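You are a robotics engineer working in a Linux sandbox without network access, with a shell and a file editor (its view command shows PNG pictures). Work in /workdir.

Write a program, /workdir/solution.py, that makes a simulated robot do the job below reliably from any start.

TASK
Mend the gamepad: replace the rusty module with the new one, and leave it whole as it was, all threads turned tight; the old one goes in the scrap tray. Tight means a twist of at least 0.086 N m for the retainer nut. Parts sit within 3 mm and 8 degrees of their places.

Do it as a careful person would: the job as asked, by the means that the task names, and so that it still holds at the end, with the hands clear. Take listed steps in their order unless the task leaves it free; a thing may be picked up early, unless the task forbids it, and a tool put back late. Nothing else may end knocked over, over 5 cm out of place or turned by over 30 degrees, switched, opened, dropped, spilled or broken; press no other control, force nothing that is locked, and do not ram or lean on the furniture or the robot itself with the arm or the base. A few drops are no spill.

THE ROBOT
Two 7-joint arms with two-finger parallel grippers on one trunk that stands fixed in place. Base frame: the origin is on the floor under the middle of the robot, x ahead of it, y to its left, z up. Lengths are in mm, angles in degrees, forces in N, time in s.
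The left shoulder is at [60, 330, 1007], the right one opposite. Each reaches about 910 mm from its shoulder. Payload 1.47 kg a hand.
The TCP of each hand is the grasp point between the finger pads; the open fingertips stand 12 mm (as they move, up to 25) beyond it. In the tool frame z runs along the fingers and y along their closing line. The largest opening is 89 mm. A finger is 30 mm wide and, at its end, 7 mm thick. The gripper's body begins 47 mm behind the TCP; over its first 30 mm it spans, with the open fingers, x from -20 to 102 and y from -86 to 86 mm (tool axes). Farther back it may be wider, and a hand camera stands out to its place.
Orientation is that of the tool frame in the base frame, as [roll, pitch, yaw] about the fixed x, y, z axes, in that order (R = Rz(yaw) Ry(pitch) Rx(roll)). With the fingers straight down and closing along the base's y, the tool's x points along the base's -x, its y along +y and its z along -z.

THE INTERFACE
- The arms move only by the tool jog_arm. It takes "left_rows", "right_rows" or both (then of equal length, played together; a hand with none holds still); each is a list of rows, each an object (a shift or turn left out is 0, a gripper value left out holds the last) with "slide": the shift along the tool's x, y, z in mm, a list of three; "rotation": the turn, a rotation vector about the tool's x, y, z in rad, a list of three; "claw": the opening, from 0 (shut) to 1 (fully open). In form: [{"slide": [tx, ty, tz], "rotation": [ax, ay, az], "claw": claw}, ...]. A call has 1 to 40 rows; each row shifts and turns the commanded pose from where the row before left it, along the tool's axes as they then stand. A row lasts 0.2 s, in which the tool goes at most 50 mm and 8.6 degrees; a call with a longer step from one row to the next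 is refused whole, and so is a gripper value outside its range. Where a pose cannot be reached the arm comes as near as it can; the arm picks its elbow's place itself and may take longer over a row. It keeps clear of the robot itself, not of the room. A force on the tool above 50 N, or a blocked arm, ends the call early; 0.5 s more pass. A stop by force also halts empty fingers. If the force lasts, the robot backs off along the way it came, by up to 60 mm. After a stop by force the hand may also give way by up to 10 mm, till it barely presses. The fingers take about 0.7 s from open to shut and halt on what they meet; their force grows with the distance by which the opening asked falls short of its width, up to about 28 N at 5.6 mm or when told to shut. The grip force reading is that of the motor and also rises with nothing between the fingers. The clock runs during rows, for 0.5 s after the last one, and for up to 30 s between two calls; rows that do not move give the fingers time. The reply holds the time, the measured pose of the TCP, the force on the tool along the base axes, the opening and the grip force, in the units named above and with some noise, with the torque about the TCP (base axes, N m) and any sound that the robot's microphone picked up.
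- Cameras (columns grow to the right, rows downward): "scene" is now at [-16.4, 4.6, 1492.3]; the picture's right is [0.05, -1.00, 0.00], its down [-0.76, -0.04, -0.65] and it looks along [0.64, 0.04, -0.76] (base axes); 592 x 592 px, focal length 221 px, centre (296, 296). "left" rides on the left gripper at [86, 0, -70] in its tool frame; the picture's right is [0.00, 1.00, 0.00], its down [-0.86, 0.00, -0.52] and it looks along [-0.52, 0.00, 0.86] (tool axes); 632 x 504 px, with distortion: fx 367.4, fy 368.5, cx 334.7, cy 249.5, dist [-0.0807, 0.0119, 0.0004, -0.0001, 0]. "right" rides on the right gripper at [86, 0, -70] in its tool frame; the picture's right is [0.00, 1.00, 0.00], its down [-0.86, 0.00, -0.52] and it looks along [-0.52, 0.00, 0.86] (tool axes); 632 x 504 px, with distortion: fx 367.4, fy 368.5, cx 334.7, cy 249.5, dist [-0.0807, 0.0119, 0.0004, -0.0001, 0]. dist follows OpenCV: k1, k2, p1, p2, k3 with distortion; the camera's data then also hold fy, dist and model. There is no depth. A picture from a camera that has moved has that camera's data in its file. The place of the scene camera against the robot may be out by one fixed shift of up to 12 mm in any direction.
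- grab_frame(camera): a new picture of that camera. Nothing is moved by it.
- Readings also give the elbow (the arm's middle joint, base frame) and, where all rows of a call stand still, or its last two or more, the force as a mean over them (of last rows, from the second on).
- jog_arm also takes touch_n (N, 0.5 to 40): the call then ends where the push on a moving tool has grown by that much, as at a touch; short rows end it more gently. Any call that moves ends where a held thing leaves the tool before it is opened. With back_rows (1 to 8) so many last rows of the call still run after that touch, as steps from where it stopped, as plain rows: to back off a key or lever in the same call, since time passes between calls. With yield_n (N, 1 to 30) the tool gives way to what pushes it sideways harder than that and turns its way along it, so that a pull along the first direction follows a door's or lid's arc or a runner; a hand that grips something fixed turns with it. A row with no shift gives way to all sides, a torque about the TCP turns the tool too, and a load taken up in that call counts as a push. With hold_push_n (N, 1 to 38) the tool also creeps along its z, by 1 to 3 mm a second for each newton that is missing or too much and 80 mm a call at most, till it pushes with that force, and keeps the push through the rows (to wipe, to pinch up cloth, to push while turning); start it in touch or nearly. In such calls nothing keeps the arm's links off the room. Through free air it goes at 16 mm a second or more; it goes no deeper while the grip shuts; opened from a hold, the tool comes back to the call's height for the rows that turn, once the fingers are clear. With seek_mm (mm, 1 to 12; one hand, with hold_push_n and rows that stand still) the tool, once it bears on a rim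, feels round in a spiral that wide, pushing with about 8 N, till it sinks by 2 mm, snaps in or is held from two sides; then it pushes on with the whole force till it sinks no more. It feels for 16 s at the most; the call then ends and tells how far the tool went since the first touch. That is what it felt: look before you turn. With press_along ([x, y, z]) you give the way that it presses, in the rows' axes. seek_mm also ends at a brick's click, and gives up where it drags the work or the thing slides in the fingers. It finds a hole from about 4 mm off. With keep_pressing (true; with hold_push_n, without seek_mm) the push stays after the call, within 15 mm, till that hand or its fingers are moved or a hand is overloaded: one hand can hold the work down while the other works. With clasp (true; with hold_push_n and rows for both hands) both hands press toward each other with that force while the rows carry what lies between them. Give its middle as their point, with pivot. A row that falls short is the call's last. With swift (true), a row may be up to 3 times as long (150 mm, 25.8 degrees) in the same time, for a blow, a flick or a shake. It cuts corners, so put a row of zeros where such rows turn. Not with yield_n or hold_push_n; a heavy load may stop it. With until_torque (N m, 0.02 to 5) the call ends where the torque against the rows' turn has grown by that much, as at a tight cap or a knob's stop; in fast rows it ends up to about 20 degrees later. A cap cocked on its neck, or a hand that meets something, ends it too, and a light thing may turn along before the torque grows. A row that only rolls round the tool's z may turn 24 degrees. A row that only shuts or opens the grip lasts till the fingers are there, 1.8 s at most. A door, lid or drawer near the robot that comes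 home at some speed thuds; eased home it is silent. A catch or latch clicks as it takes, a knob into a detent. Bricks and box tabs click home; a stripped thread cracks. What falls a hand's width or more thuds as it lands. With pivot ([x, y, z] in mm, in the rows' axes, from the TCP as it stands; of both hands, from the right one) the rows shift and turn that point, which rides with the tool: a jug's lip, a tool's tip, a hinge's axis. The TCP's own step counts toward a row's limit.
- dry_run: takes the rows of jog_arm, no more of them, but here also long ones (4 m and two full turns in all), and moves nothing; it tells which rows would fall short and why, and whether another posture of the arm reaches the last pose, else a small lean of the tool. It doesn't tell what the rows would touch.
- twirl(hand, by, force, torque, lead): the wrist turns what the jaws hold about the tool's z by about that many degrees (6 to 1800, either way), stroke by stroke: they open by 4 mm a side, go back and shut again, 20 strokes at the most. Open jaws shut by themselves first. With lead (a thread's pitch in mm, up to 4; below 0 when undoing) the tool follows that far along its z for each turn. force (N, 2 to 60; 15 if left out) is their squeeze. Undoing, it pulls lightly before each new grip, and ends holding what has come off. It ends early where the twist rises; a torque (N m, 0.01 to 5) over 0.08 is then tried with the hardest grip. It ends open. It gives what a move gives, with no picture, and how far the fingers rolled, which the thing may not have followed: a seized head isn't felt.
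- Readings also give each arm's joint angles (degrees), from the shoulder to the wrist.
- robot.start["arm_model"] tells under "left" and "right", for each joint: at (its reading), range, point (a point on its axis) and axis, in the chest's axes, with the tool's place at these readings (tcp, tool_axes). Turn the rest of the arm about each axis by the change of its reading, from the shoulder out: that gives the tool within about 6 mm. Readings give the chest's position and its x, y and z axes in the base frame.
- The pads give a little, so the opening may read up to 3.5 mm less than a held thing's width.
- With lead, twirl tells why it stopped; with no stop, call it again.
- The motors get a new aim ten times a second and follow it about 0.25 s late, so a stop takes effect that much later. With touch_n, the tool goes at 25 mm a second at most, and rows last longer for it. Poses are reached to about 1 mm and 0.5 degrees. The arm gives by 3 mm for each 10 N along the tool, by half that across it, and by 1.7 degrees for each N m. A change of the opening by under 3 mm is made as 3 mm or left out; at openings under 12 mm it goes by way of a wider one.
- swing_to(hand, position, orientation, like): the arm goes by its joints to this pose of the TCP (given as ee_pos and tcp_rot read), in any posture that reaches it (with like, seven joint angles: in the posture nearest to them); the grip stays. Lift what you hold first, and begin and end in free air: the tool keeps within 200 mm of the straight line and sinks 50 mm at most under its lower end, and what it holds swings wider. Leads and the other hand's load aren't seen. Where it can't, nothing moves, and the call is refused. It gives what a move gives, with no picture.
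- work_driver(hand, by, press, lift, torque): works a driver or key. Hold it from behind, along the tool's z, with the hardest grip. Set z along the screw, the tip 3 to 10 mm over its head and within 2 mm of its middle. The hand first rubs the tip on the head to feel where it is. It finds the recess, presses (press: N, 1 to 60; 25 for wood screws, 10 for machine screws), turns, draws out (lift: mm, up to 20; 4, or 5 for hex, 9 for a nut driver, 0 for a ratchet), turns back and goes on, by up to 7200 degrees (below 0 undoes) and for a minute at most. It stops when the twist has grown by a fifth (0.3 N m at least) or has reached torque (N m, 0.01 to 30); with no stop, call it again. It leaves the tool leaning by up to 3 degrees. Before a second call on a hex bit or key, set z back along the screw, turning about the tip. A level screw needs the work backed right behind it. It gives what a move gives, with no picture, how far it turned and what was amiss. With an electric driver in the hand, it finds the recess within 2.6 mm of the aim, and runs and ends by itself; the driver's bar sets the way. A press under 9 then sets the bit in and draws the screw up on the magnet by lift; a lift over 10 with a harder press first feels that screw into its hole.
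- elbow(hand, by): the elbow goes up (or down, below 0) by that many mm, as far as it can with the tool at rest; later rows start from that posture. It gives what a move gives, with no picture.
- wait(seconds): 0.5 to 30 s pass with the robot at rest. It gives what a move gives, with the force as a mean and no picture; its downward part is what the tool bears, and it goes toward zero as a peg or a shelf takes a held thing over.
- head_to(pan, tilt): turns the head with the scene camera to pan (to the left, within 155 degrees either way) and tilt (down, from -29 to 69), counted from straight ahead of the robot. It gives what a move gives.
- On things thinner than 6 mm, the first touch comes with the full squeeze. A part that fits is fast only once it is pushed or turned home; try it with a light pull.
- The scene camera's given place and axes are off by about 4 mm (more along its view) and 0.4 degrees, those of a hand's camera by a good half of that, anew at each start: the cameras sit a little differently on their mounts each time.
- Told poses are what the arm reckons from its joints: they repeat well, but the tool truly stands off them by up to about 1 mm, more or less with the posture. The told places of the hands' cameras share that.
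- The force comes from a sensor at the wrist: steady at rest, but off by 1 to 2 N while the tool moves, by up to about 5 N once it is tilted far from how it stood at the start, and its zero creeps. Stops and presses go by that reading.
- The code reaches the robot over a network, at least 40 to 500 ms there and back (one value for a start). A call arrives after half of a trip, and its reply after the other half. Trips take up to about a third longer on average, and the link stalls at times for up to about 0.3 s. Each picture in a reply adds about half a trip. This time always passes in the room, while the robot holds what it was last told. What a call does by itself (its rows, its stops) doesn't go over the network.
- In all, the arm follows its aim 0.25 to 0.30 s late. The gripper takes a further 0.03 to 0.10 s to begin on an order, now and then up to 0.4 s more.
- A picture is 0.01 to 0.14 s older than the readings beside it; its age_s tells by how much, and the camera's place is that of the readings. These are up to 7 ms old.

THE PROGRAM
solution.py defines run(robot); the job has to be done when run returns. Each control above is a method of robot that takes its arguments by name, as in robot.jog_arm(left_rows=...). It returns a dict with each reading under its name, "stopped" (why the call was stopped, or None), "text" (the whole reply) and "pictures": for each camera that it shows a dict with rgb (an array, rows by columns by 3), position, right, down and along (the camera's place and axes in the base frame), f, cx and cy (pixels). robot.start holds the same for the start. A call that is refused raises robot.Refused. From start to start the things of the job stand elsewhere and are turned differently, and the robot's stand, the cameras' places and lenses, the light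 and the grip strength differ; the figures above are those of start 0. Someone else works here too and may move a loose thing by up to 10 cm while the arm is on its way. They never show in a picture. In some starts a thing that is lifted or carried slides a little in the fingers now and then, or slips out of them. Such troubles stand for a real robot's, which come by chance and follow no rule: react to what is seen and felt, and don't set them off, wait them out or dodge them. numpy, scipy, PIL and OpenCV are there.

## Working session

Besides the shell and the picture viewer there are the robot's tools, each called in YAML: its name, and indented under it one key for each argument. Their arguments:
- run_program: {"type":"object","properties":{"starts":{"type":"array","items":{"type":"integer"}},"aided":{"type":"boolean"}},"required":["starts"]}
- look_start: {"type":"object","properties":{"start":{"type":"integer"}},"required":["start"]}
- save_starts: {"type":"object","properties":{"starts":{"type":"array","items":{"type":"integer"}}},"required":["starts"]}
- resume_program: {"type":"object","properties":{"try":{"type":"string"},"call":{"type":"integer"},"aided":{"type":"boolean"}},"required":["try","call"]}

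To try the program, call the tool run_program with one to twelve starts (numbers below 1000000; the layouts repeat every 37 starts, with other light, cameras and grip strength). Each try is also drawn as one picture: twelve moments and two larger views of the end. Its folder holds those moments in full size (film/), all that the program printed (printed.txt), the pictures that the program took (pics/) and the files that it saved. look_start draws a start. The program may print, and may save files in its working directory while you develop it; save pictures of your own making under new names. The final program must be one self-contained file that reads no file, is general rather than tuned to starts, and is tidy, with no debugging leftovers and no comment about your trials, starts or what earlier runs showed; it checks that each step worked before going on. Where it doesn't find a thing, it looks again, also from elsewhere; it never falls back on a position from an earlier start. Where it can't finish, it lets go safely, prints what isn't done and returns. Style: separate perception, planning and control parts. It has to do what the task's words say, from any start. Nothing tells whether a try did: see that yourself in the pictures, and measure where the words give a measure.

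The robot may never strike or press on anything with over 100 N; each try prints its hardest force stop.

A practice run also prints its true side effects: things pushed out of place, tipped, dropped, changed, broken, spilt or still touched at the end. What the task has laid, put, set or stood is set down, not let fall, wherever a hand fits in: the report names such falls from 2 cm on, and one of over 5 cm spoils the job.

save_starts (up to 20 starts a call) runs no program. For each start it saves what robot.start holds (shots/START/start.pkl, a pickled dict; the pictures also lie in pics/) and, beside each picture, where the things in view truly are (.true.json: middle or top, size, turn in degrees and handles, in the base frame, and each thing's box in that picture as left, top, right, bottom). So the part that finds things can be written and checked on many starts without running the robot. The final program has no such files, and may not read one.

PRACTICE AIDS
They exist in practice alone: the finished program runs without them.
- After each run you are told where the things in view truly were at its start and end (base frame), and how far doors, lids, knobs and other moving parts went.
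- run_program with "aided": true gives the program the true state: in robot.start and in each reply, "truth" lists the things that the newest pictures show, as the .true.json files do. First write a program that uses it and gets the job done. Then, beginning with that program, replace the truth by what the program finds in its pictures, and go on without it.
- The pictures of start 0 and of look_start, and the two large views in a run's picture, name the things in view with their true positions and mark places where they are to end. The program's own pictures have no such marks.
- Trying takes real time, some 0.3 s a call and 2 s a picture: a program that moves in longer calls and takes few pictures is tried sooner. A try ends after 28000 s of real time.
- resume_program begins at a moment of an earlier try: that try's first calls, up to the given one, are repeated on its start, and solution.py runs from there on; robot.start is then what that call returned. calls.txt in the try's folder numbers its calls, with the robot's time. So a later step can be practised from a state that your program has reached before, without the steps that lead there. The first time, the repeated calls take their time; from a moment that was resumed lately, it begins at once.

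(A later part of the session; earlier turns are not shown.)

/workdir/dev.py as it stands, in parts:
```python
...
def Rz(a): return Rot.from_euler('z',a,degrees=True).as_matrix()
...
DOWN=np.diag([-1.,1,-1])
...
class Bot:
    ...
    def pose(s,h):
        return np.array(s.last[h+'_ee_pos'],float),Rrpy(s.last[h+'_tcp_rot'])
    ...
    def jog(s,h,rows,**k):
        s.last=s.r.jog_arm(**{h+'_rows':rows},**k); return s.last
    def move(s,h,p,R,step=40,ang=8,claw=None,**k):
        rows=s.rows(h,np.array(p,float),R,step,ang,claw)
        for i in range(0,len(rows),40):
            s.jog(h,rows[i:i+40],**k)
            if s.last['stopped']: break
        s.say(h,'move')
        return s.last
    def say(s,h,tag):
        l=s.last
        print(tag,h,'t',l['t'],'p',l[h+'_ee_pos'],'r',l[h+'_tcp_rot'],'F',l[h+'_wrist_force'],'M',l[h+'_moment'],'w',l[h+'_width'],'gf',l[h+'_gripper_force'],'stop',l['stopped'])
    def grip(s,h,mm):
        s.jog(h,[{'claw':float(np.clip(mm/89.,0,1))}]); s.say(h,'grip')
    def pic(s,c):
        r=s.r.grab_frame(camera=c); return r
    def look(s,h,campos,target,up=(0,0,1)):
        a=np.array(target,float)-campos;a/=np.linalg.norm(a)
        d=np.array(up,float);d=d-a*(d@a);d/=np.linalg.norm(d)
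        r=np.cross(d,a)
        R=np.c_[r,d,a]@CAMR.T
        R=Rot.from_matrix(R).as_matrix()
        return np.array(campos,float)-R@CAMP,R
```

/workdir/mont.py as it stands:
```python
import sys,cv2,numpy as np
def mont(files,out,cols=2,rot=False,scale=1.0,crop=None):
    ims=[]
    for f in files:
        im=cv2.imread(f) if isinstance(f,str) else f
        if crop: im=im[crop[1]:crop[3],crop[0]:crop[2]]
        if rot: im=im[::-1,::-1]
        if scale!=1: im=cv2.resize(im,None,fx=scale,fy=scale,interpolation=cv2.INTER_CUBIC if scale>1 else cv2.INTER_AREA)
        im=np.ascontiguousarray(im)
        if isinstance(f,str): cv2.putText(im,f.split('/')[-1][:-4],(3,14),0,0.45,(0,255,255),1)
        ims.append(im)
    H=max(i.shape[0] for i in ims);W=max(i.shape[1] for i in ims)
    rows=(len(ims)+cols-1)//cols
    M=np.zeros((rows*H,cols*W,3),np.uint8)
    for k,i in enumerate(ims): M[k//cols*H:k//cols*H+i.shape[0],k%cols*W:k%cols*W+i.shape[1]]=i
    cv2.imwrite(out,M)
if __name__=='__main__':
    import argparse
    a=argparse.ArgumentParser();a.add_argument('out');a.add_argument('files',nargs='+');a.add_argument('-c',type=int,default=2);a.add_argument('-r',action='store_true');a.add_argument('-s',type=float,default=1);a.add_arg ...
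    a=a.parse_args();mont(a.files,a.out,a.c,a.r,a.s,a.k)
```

View /workdir/v/a.png

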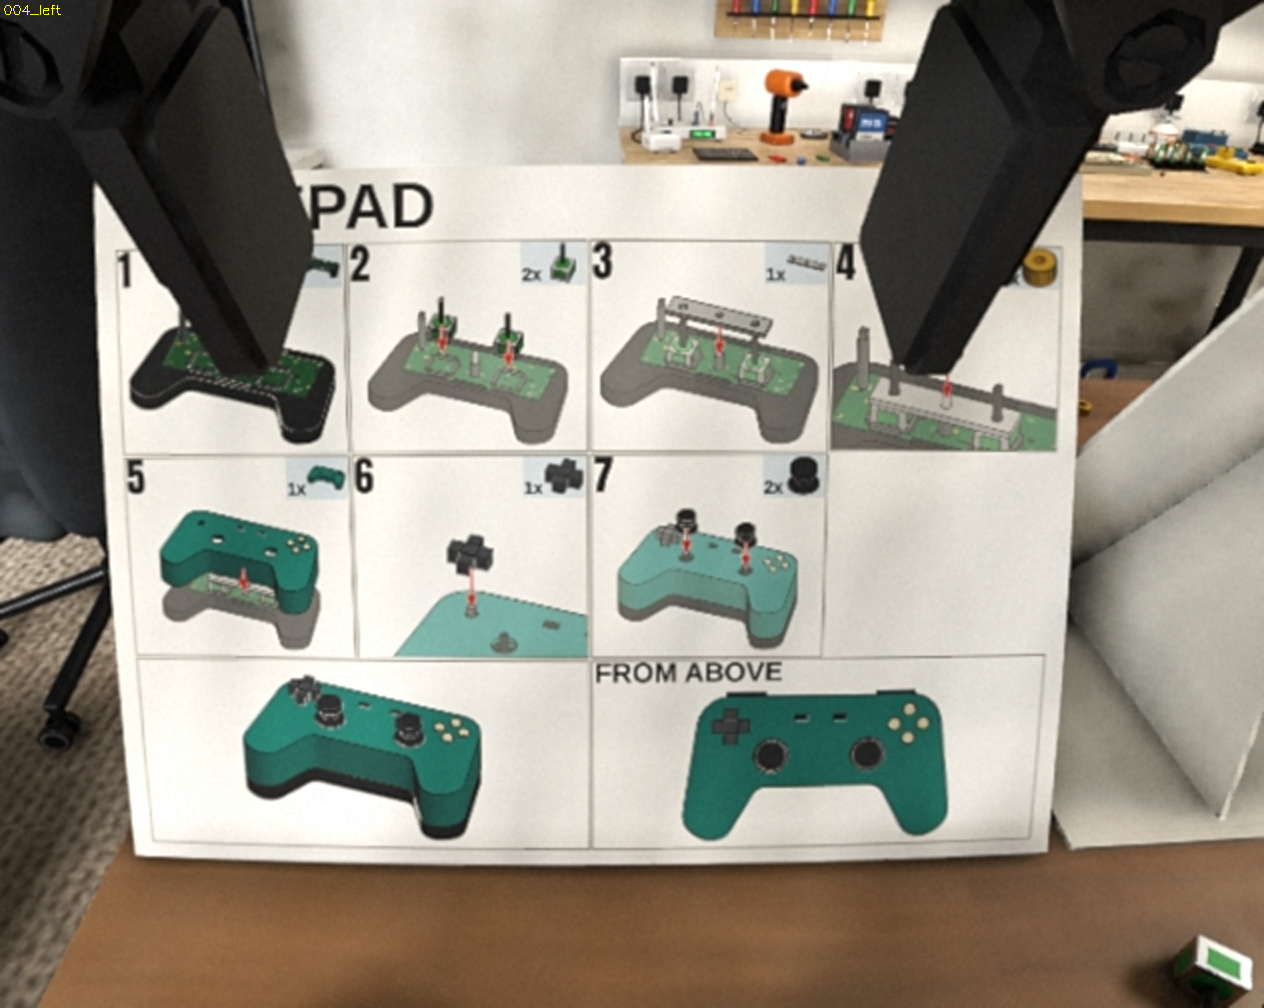

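View /workdir/v/b.png

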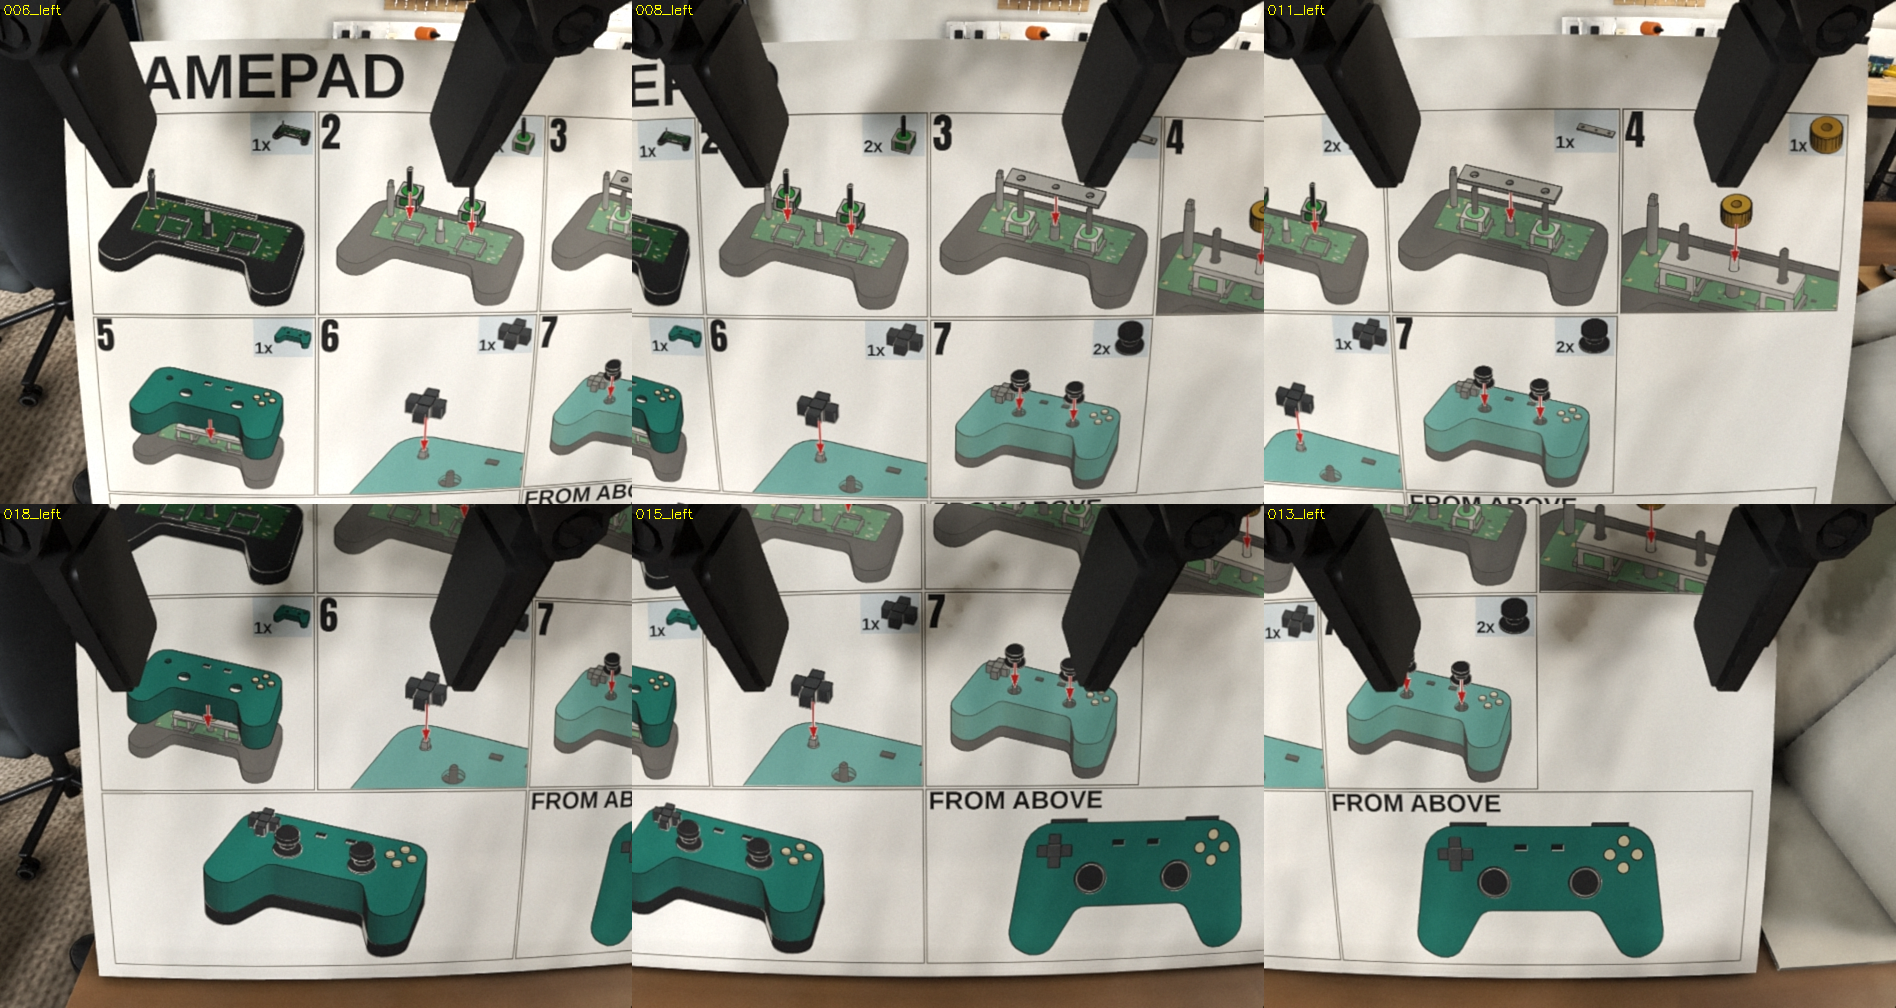

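```bash
cd /workdir; python3 - <<'E'
import cv2,numpy as np
from mont import mont
P='runs/004_start0/pics/'
def c(f,x0,y0,x1,y1,s=3.3):
    im=cv2.imread(P+f)[::-1,::-1][y0:y1,x0:x1]
    return cv2.resize(im,None,fx=s,fy=s,interpolation=cv2.INTER_CUBIC)
mont([c('006_left.png',85,120,315,315),c('008_left.png',75,120,300,315),c('008_left.png',295,120,525,315),c('011_left.png',350,110,590,315)],'v/a.png',2)
E
cat > solution.py <<'E'
import sys; sys.path.insert(0,'/workdir')
from dev import *
def run(robot):
    b=Bot(robot)
    C=np.array([634,-49,790.])
    p,R=b.pose('left'); b.move('left',[400,400,1050],R)
    p,R=b.look('right',C+[0,0,220],C,up=(.848*0.1+.848,.53,0)); b.move('right',p,R); b.pic('right')
    for az in (32,-10,-58,90):
      for el,dist in ((50,190),):
        d=np.array([np.cos(np.radians(az))*np.cos(np.radians(el)),np.sin(np.radians(az))*np.cos(np.radians(el)),-np.sin(np.radians(el))])
        p,R=b.look('right',C-d*dist,C); b.move('right',p,R); b.pic('right')
    C=np.array([783,-92,750.])
    p,R=b.pose('right'); b.move('right',p+[0,0,60],R)
    for az in (60,9,-45):
      for el,dist in ((55,160),):
        d=np.array([np.cos(np.radians(az))*np.cos(np.radians(el)),np.sin(np.radians(az))*np.cos(np.radians(el)),-np.sin(np.radians(el))])
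        p,R=b.look('right',C-d*dist+[0,0,25],C+[0,0,25]); b.move('right',p,R); b.pic('right')
E
```

```text
(no output)
```

View /workdir/v/a.png

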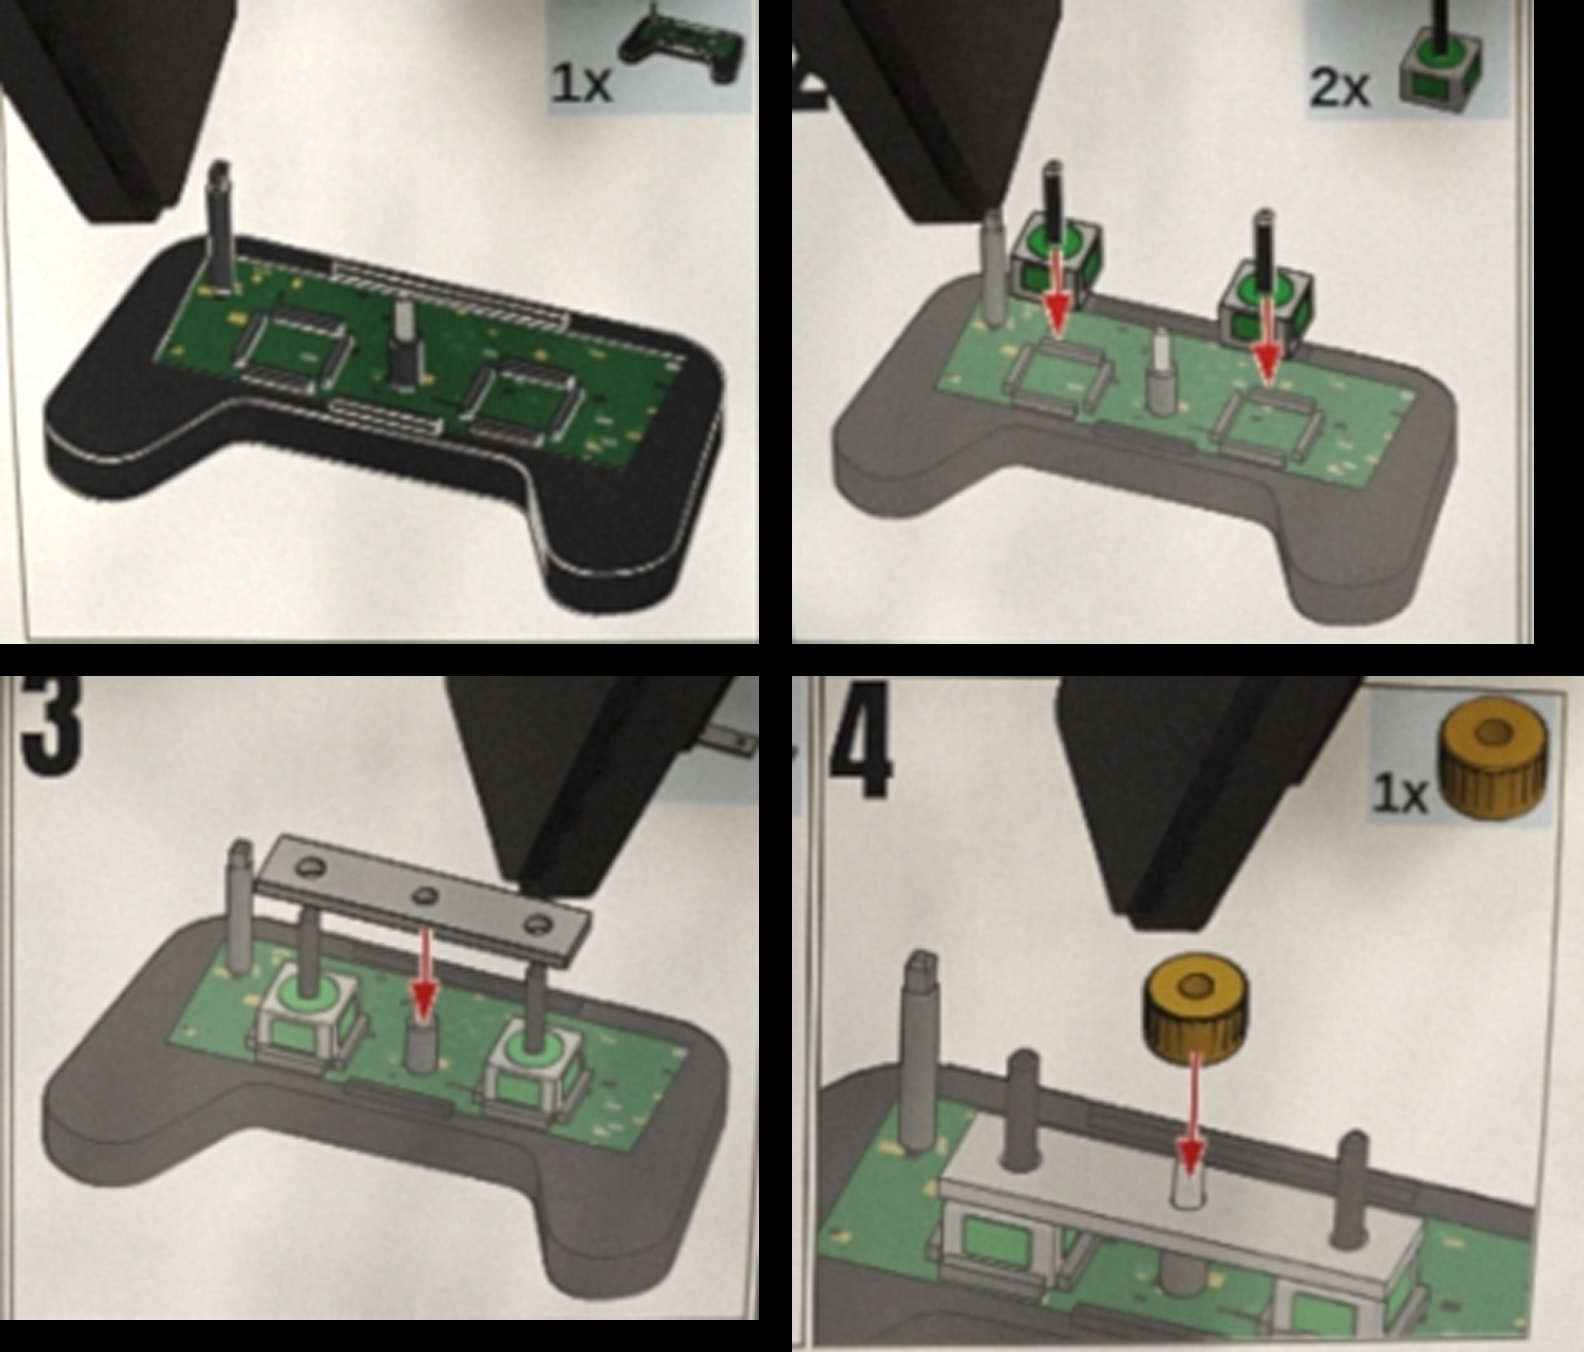

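run_program:
  starts: [0]
  aided: true

```text
start 0: the program ran to its end; ended at 22 s after 18 calls; force stops 0; side effects: none; picture: runs/005_start0/film.png
truly, at the start (base frame, mm): gamepad body middle [634.0, -49.0, 766.0], turned -58.0 degrees; module middle [783.0, -92.0, 750.0], turned -171.0 degrees; top shell middle [634.0, -49.0, 770.0], turned -58.0 degrees; direction cross middle [629.0, 13.0, 791.0], turned -58.0 degrees; thumb cap middle [626.0, -19.0, 795.0], turned -58.0 degrees; thumb cap middle [658.0, -70.0, 795.0], turned -58.0 degrees; scrap tray top [503.0, 95.0, 744.0], turned -124.0 degrees; scrap tray middle [503.0, 95.0, 751.0], turned -124.0 degrees; leaflet middle [727.0, 197.0, 873.0], turned -45.0 degrees
truly, at the end (base frame, mm): gamepad body middle [634.0, -49.0, 766.0], turned -58.0 degrees; module middle [783.0, -92.0, 750.0], turned -171.0 degrees; top shell middle [634.0, -49.0, 770.0], turned -58.0 degrees; direction cross middle [629.0, 13.0, 791.0], turned -58.0 degrees; thumb cap middle [626.0, -19.0, 795.0], turned -58.0 degrees; thumb cap middle [658.0, -70.0, 795.0], turned -58.0 degrees; scrap tray top [503.0, 95.0, 744.0], turned -124.0 degrees; leaflet middle [727.0, 197.0, 873.0], turned -45.0 degrees; leaflet middle [1037.0, -108.0, 873.0], turned 135.0 degrees; scrap tray middle [503.0, 95.0, 751.0], turned -124.0 degrees; steel pillar middle [1199.0, -53.0, 771.0], turned 135.0 degrees
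move left t 1.9 p [399.2, 399.9, 1050.1] r [-179.7, -0.1, -179.9] F [0.3, -0.7, -0.1] M [0.1, 0.05, -0.01] w 88.8 gf 0.1 stop None
move right t 4.3 p [597.3, -70.1, 940.6] r [-178.4, -22.2, -159.5] F [0.1, 0.4, -0.2] M [-0.04, 0.03, 0.02] w 88.8 gf 0.1 stop None
move right t 6.3 p [611.7, -63.1, 880.6] r [-179.6, 8.8, -147.8] F [-0.4, -0.1, 0.2] M [0.01, -0.06, 0.01] w 88.8 gf 0.0 stop None
move right t 8.5 p [608.7, -45.9, 878.7] r [179.9, 8.7, 169.6] F [-0.2, 0.1, 0.6] M [-0.02, -0.03, 0.0] w 88.8 gf 0.2 stop None
move right t 10.8 p [619.9, -25.8, 879.7] r [180.0, 8.7, 122.2] F [-0.3, -0.1, -0.1] M [0.02, -0.04, 0.01] w 88.8 gf 0.1 stop None
move right t 15.4 p [631.3, -65.3, 880.1] r [-179.9, 8.8, -123.7] F [-0.3, 0.1, 0.4] M [-0.02, -0.05, -0.01] w 88.8 gf 0.1 stop None
move right t 16.6 p [630.6, -65.7, 898.8] r [-179.9, 8.7, -124.2] F [-0.2, 0.3, 0.5] M [-0.07, -0.03, -0.01] w 88.8 gf 0.0 stop None
move right t 17.6 p [633.0, -67.9, 897.7] r [-179.8, 8.7, -124.2] F [0.1, 0.4, 0.2] M [-0.07, 0.01, 0.0] w 88.8 gf 0.1 stop None
move right t 20.1 p [756.1, -89.4, 851.1] r [179.6, 4.4, -163.6] F [0.0, -0.3, 0.4] M [0.03, -0.01, 0.0] w 88.8 gf 0.0 stop None
move right t 21.9 p [757.3, -90.8, 849.9] r [179.6, 4.5, -171.4] F [0.1, 0.0, 0.3] M [0.0, 0.02, 0.0] w 88.8 gf 0.0 stop None
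```

```bash
cd /workdir; P=runs/005_start0/pics; ls $P | grep png; python3 mont.py v/a.png $(ls $P/0*_right.png | sed -n 2,7p) -c 3 -r; python3 mont.py v/b.png $(ls $P/0*_right.png | sed -n 8,9p) -c 2 -r -k 235 150 435 350 -s 4
```

```text
000_left.png
000_right.png
000_scene.png
003_right.png
006_right.png
008_right.png
010_right.png
013_right.png
016_right.png
018_right.png
021_right.png
```

View /workdir/v/a.png

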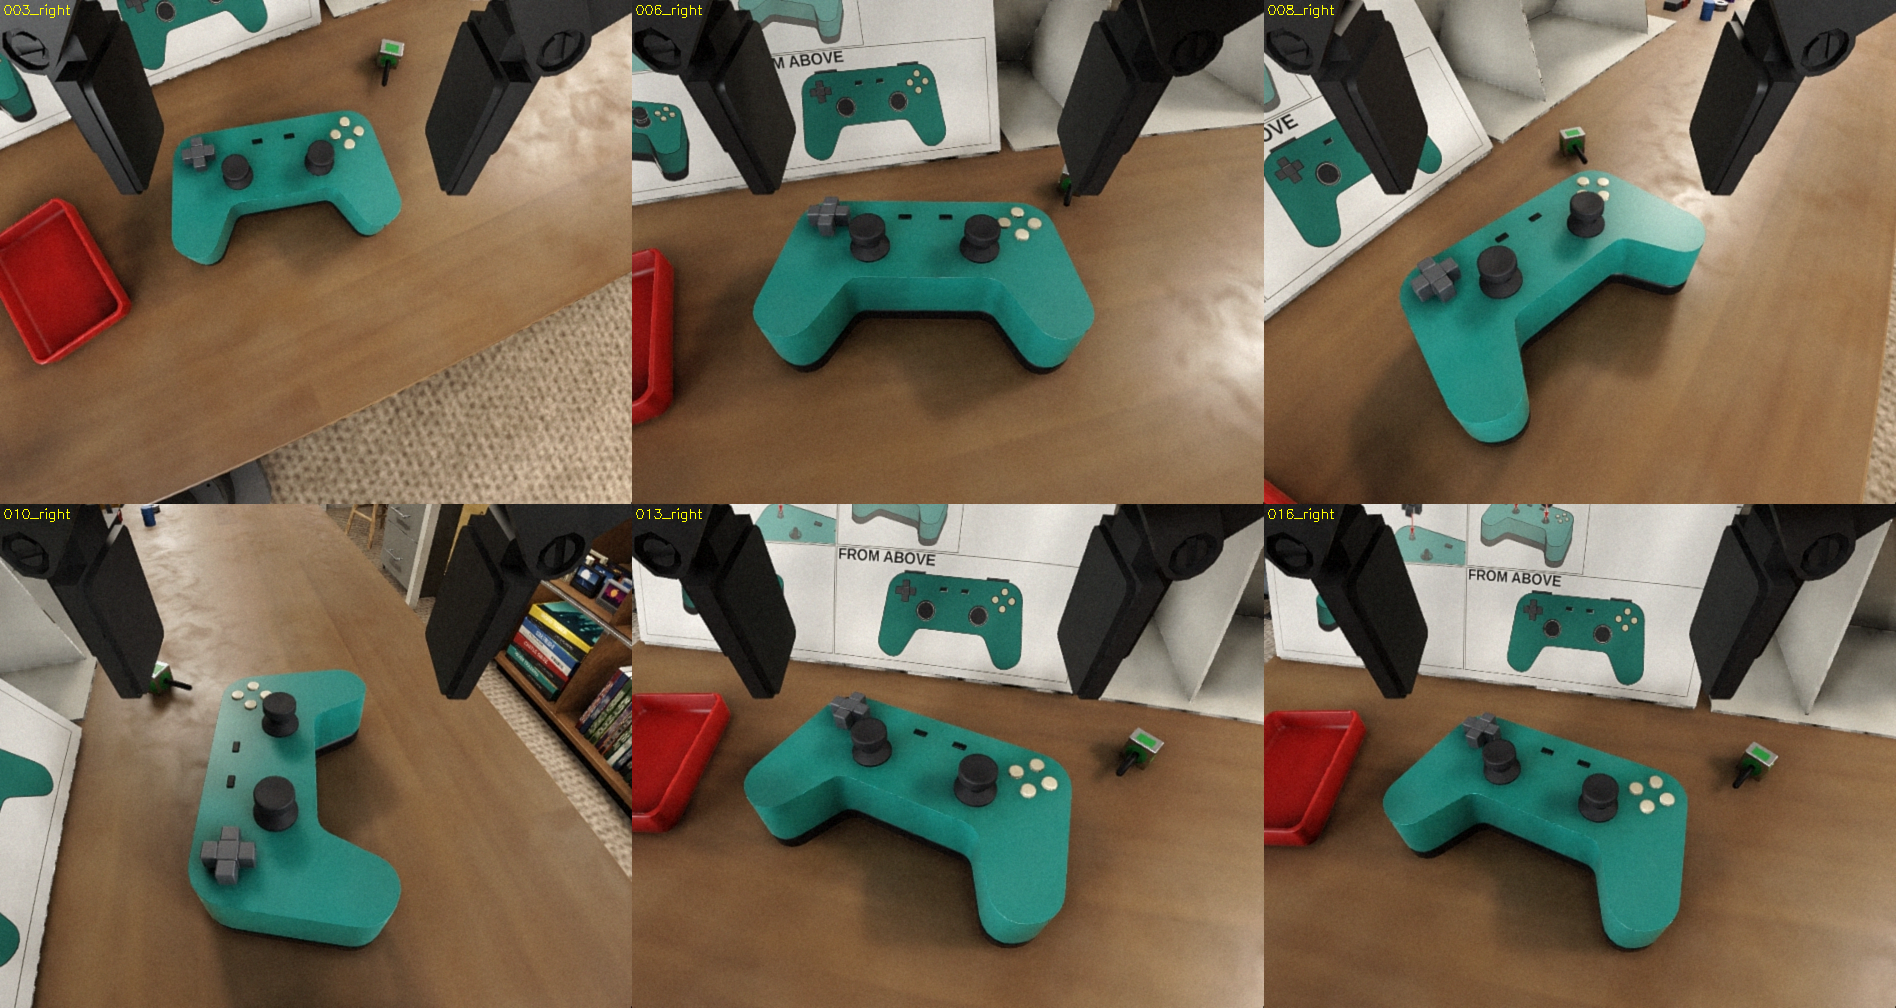

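View /workdir/v/b.png

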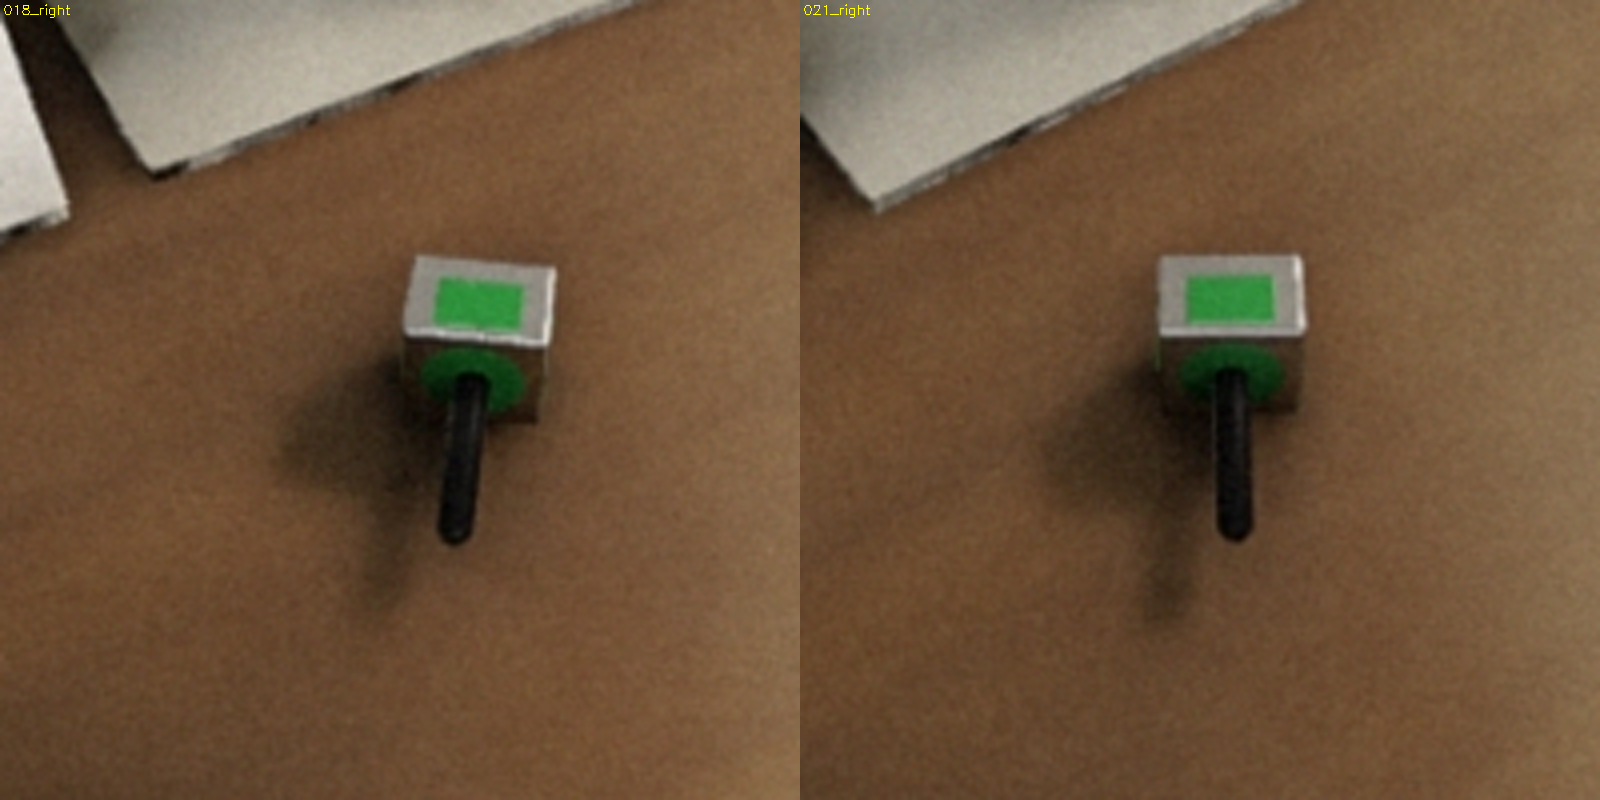

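```bash
cd /workdir; python3 - <<'E'
import cv2,numpy as np
from mont import mont
ims=[]
for s in range(37):
    im=cv2.imread(f'shots/{s}/pics/000_scene.png')[150:400,170:470]
    im=im.copy();cv2.putText(im,str(s),(3,16),0,0.6,(0,255,255),2);ims.append(im)
mont(ims[:36],'v/a.png',6)
E
```

```text
(no output)
```

View /workdir/v/a.png

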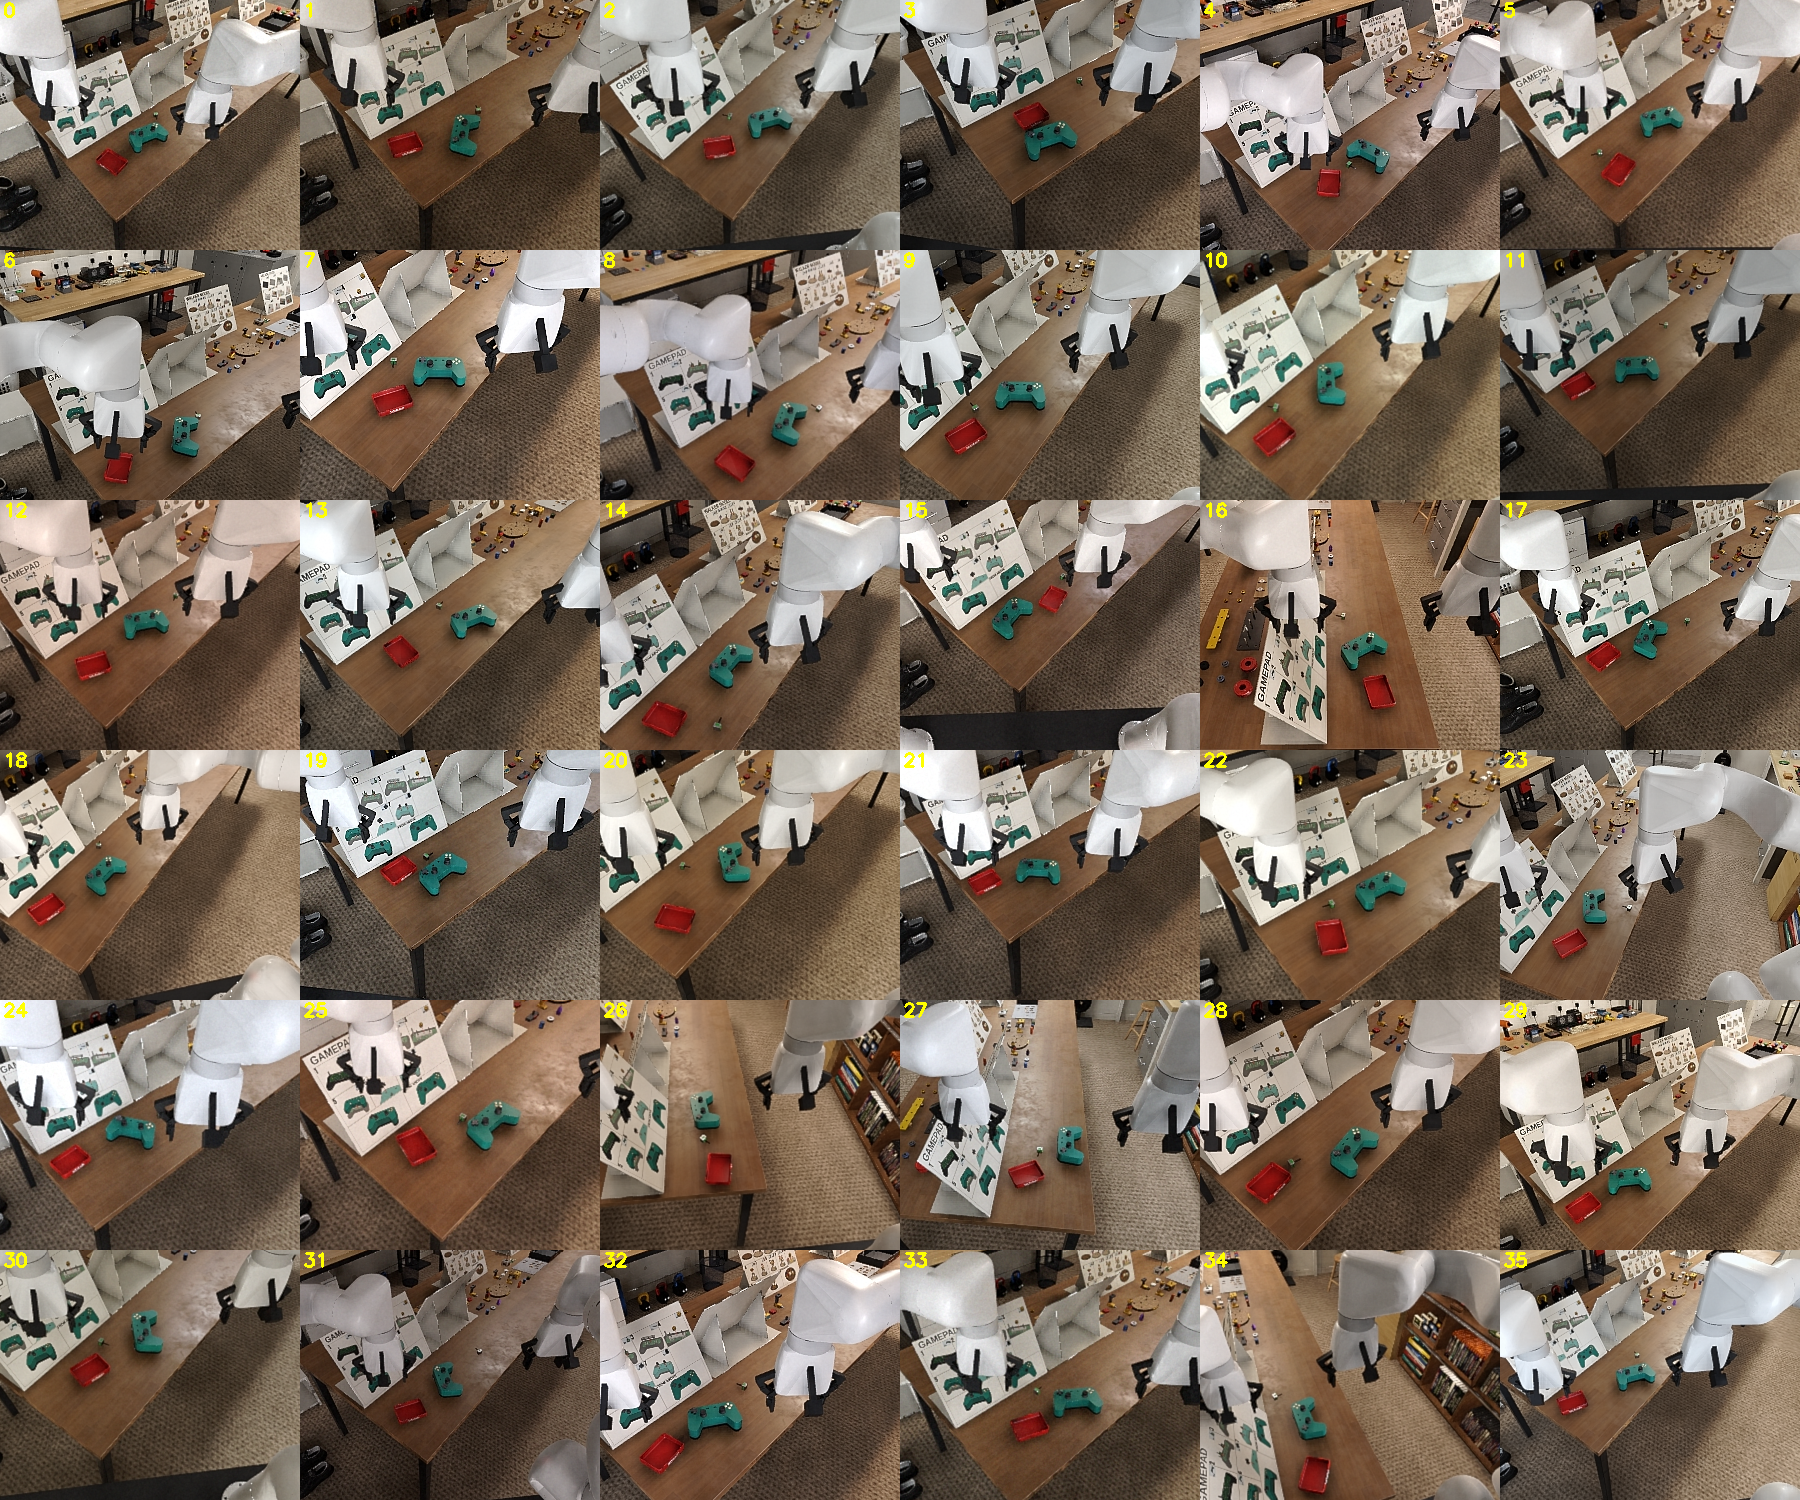

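```bash
cd /workdir; cat >> dev.py <<'E'
def tool(yaw): return Rz(yaw)@DOWN   # yaw: direction in which the camera looks
def truth(r,name):
    return [t for t in r['truth'] if t['name']==name and 'centre' in t]
def down(b,h,mm,n,step=2.0,**k):
    m=int(np.ceil(abs(mm)/step)); p,R=b.pose(h)
    b.jog(h,[{'slide':(R.T@np.array([0,0,-mm/m])).tolist()}]*m,touch_n=n,**k); b.say(h,'down')
def rest(b,h,s=0.5):
    b.last=b.r.wait(seconds=s); b.say(h,'rest')
E
cat > solution.py <<'E'
import sys; sys.path.insert(0,'/workdir')
from dev import *
def run(robot):
    b=Bot(robot); h='right'
    print(robot.start['truth'])
    p,R=b.pose('left'); b.move('left',[400,400,1050],R)
    b.move(h,[720,-200,850],tool(0))
    for w in (89,70,55,40,30,20,10,0):
        b.grip(h,w); b.move(h,[720,-200,772],tool(0)); down(b,h,30,3,1.0); rest(b,h)
        if w==20: print(b.last['text']); print(b.last.keys())
        b.move(h,[720,-200,790],tool(0))
        if w in(89,40,20,0): b.pic(h)
E
```

```text
(no output)
```

run_program:
  starts: [0]
  aided: true

```text
start 0: the program ran to its end; ended at 71 s after 46 calls; force stops 0; side effects: none; picture: runs/006_start0/film.png
truly, at the start (base frame, mm): gamepad body middle [634.0, -49.0, 766.0], turned -58.0 degrees; module middle [783.0, -92.0, 750.0], turned -171.0 degrees; top shell middle [634.0, -49.0, 770.0], turned -58.0 degrees; direction cross middle [629.0, 13.0, 791.0], turned -58.0 degrees; thumb cap middle [626.0, -19.0, 795.0], turned -58.0 degrees; thumb cap middle [658.0, -70.0, 795.0], turned -58.0 degrees; scrap tray top [503.0, 95.0, 744.0], turned -124.0 degrees; scrap tray middle [503.0, 95.0, 751.0], turned -124.0 degrees; leaflet middle [727.0, 197.0, 873.0], turned -45.0 degrees
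truly, at the end (base frame, mm): gamepad body middle [634.0, -49.0, 766.0], turned -58.0 degrees; module middle [783.0, -92.0, 750.0], turned -171.0 degrees; top shell middle [634.0, -49.0, 770.0], turned -58.0 degrees; direction cross middle [629.0, 13.0, 791.0], turned -58.0 degrees; thumb cap middle [626.0, -19.0, 795.0], turned -58.0 degrees; thumb cap middle [658.0, -70.0, 795.0], turned -58.0 degrees; scrap tray top [503.0, 95.0, 744.0], turned -124.0 degrees; leaflet middle [1037.0, -108.0, 873.0], turned 135.0 degrees; scrap tray middle [503.0, 95.0, 751.0], turned -124.0 degrees; leaflet middle [727.0, 197.0, 873.0], turned -45.0 degrees
4, 0.01, 0.55]
right_moment: [0.0, 0.01, 0.0]
right_width: 20.0
right_gripper_force: 0.1
right_joint angles: [13.8, 54.4, -4.4, 68.8, 4.8, 57.0, -171.4]
right_elbow: [322.1, -270.2, 1135.1]
chest position: [-0.1, -0.0, 1007.0]
chest axes: [[1.0, 0.0, 0.0], [0.0, 1.0, 0.0], [0.0, 0.0, 1.0]]
head pan, tilt: [3.1, 49.8]
dict_keys(['stopped', 'text', 't', 'left_ee_pos', 'left_tcp_rot', 'left_wrist_force', 'left_mean force', 'left_moment', 'left_width', 'left_gripper_force', 'left_joint angles', 'left_elbow', 'right_ee_pos', 'right_tcp_rot', 'right_wrist_force', 'right_mean force', 'right_moment', 'right_width', 'right_gripper_force', 'right_joint angles', 'right_elbow', 'chest position', 'chest axes', 'head pan, tilt', 'truth', 'pictures'])
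move right t 56.2 p [720.1, -199.7, 790.8] r [-179.9, 0.0, 180.0] F [0.0, 0.1, 0.6] M [-0.02, -0.01, 0.01] w 20.0 gf 0.1 stop None
grip right t 57.7 p [719.7, -199.5, 790.1] r [-179.9, -0.1, 180.0] F [-0.1, -0.1, 0.4] M [0.01, -0.01, 0.01] w 10.0 gf 0.1 stop None
move right t 58.6 p [720.3, -200.4, 772.6] r [-180.0, 0.1, 180.0] F [0.8, -0.1, 1.0] M [0.02, 0.08, -0.01] w 10.0 gf 0.1 stop None
down right t 61.3 p [720.1, -200.1, 765.4] r [-179.9, 0.1, 180.0] F [0.1, 0.0, 0.7] M [-0.02, 0.01, 0.0] w 10.0 gf 0.1 stop stopped in row 10 (right hand): the force on the tool changed by as much as was asked; the commanded pose now lies on the row's line, as far along as the tool got
rest right t 62.5 p [720.1, -200.1, 765.4] r [-179.9, 0.1, 180.0] F [0.1, 0.1, 0.3] M [-0.04, 0.01, 0.0] w 10.0 gf 0.1 stop None
move right t 63.6 p [719.2, -200.0, 790.3] r [-179.9, 0.1, 180.0] F [-0.1, 0.2, 0.3] M [-0.05, -0.02, -0.01] w 10.0 gf 0.1 stop None
grip right t 64.7 p [719.3, -200.0, 790.4] r [-179.9, 0.1, 180.0] F [-0.1, 0.3, 0.2] M [-0.05, -0.02, 0.0] w 0.0 gf 22.9 stop None
move right t 65.6 p [720.7, -199.4, 772.4] r [179.8, 0.0, -179.9] F [-0.3, 1.4, 0.4] M [-0.17, -0.04, 0.0] w 0.0 gf 22.8 stop None
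down right t 68.1 p [720.6, -200.2, 764.9] r [179.7, -0.2, 180.0] F [0.0, 0.1, 0.0] M [-0.01, -0.03, 0.0] w 0.0 gf 22.8 stop stopped in row 9 (right hand): the force on the tool changed by as much as was asked; the commanded pose now lies on the row's line, as far along as the tool got
rest right t 69.2 p [720.6, -200.2, 764.9] r [179.7, -0.2, 180.0] F [0.0, 0.0, 0.1] M [-0.01, -0.01, 0.0] w 0.0 gf 22.5 stop None
move right t 70.5 p [719.6, -199.9, 789.8] r [-179.8, 0.1, -180.0] F [0.1, 0.2, 0.3] M [-0.04, 0.01, 0.0] w 0.0 gf 22.2 stop None
```

```bash
cd /workdir; grep -E "^(down|rest)" runs/006_start0/printed.txt | cut -c1-140; P=runs/006_start0/pics; python3 mont.py v/a.png $(ls $P/0*_right.png | sed -n 2,5p) -c 2 -r; cat $(ls $P/0*_right.json | sed -n 2p)
```

```text
down right t 11.6 p [719.7, -199.6, 752.7] r [180.0, 0.0, -180.0] F [-0.3, 0.0, 0.8] M [0.0, -0.02, 0.0] w 88.8 gf 0.0 stop stopped in row 2
rest right t 12.8 p [719.8, -199.8, 752.7] r [180.0, 0.0, -180.0] F [0.1, 0.1, 0.3] M [0.0, 0.02, 0.0] w 88.8 gf 0.3 stop None
down right t 21.9 p [719.6, -200.2, 759.2] r [180.0, -0.3, 180.0] F [-0.1, -0.2, 1.0] M [0.03, -0.01, 0.0] w 69.9 gf 0.2 stop stopped in row
rest right t 23.1 p [719.7, -200.1, 759.2] r [180.0, -0.3, 180.0] F [-0.1, 0.0, 0.8] M [0.01, 0.02, 0.01] w 69.9 gf 0.1 stop None
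down right t 30.9 p [720.5, -200.1, 762.6] r [180.0, -0.2, 180.0] F [0.2, 0.0, 0.7] M [-0.01, 0.0, 0.0] w 54.8 gf 0.0 stop stopped in row 12
rest right t 32.1 p [720.5, -200.1, 762.6] r [180.0, -0.2, 180.0] F [-0.2, 0.2, 0.6] M [-0.03, -0.03, 0.01] w 54.8 gf 0.1 stop None
down right t 39.6 p [720.0, -200.0, 764.6] r [-180.0, 0.1, -180.0] F [0.1, -0.1, 1.1] M [0.01, 0.02, 0.0] w 40.0 gf 0.0 stop stopped in row 
rest right t 40.8 p [719.9, -200.0, 764.6] r [-180.0, 0.1, -180.0] F [-0.1, 0.0, 0.5] M [0.0, 0.0, 0.0] w 40.0 gf 0.1 stop None
down right t 47.1 p [720.2, -200.0, 765.4] r [-180.0, 0.0, -180.0] F [0.0, 0.1, 0.7] M [-0.01, -0.02, -0.01] w 30.0 gf 0.0 stop stopped in r
rest right t 48.3 p [720.2, -200.0, 765.4] r [-179.9, 0.0, -180.0] F [0.0, -0.1, 0.5] M [0.01, 0.02, 0.0] w 30.0 gf 0.2 stop None
down right t 54.0 p [720.8, -200.0, 765.7] r [179.6, -0.1, 180.0] F [-0.2, -0.1, 0.6] M [0.01, -0.02, 0.0] w 20.0 gf 0.0 stop stopped in row
rest right t 55.2 p [720.8, -200.0, 765.7] r [179.6, -0.1, 180.0] F [0.0, 0.0, 0.5] M [0.0, 0.01, 0.0] w 20.0 gf 0.1 stop None
down right t 61.3 p [720.1, -200.1, 765.4] r [-179.9, 0.1, 180.0] F [0.1, 0.0, 0.7] M [-0.02, 0.01, 0.0] w 10.0 gf 0.1 stop stopped in row 1
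rest right t 62.5 p [720.1, -200.1, 765.4] r [-179.9, 0.1, 180.0] F [0.1, 0.1, 0.3] M [-0.04, 0.01, 0.0] w 10.0 gf 0.1 stop None
down right t 68.1 p [720.6, -200.2, 764.9] r [179.7, -0.2, 180.0] F [0.0, 0.1, 0.0] M [-0.01, -0.03, 0.0] w 0.0 gf 22.8 stop stopped in row 
rest right t 69.2 p [720.6, -200.2, 764.9] r [179.7, -0.2, 180.0] F [0.0, 0.0, 0.1] M [-0.01, -0.01, 0.0] w 0.0 gf 22.5 stop None
{"position": [633.4, -200.5, 859.2], "right": [0.0004, 1.0, 0.0003], "down": [0.8552, -0.0005, 0.5182], "along": [0.5182, 0.0001, -0.8552], "f": 367.4, "cx": 334.7, "cy": 249.5, "fy": 368.5, "dist": [-0.0807, 0.0119, 0.0004, -0.0001, 0], "model": "radial", "age_s": 0.086}
```

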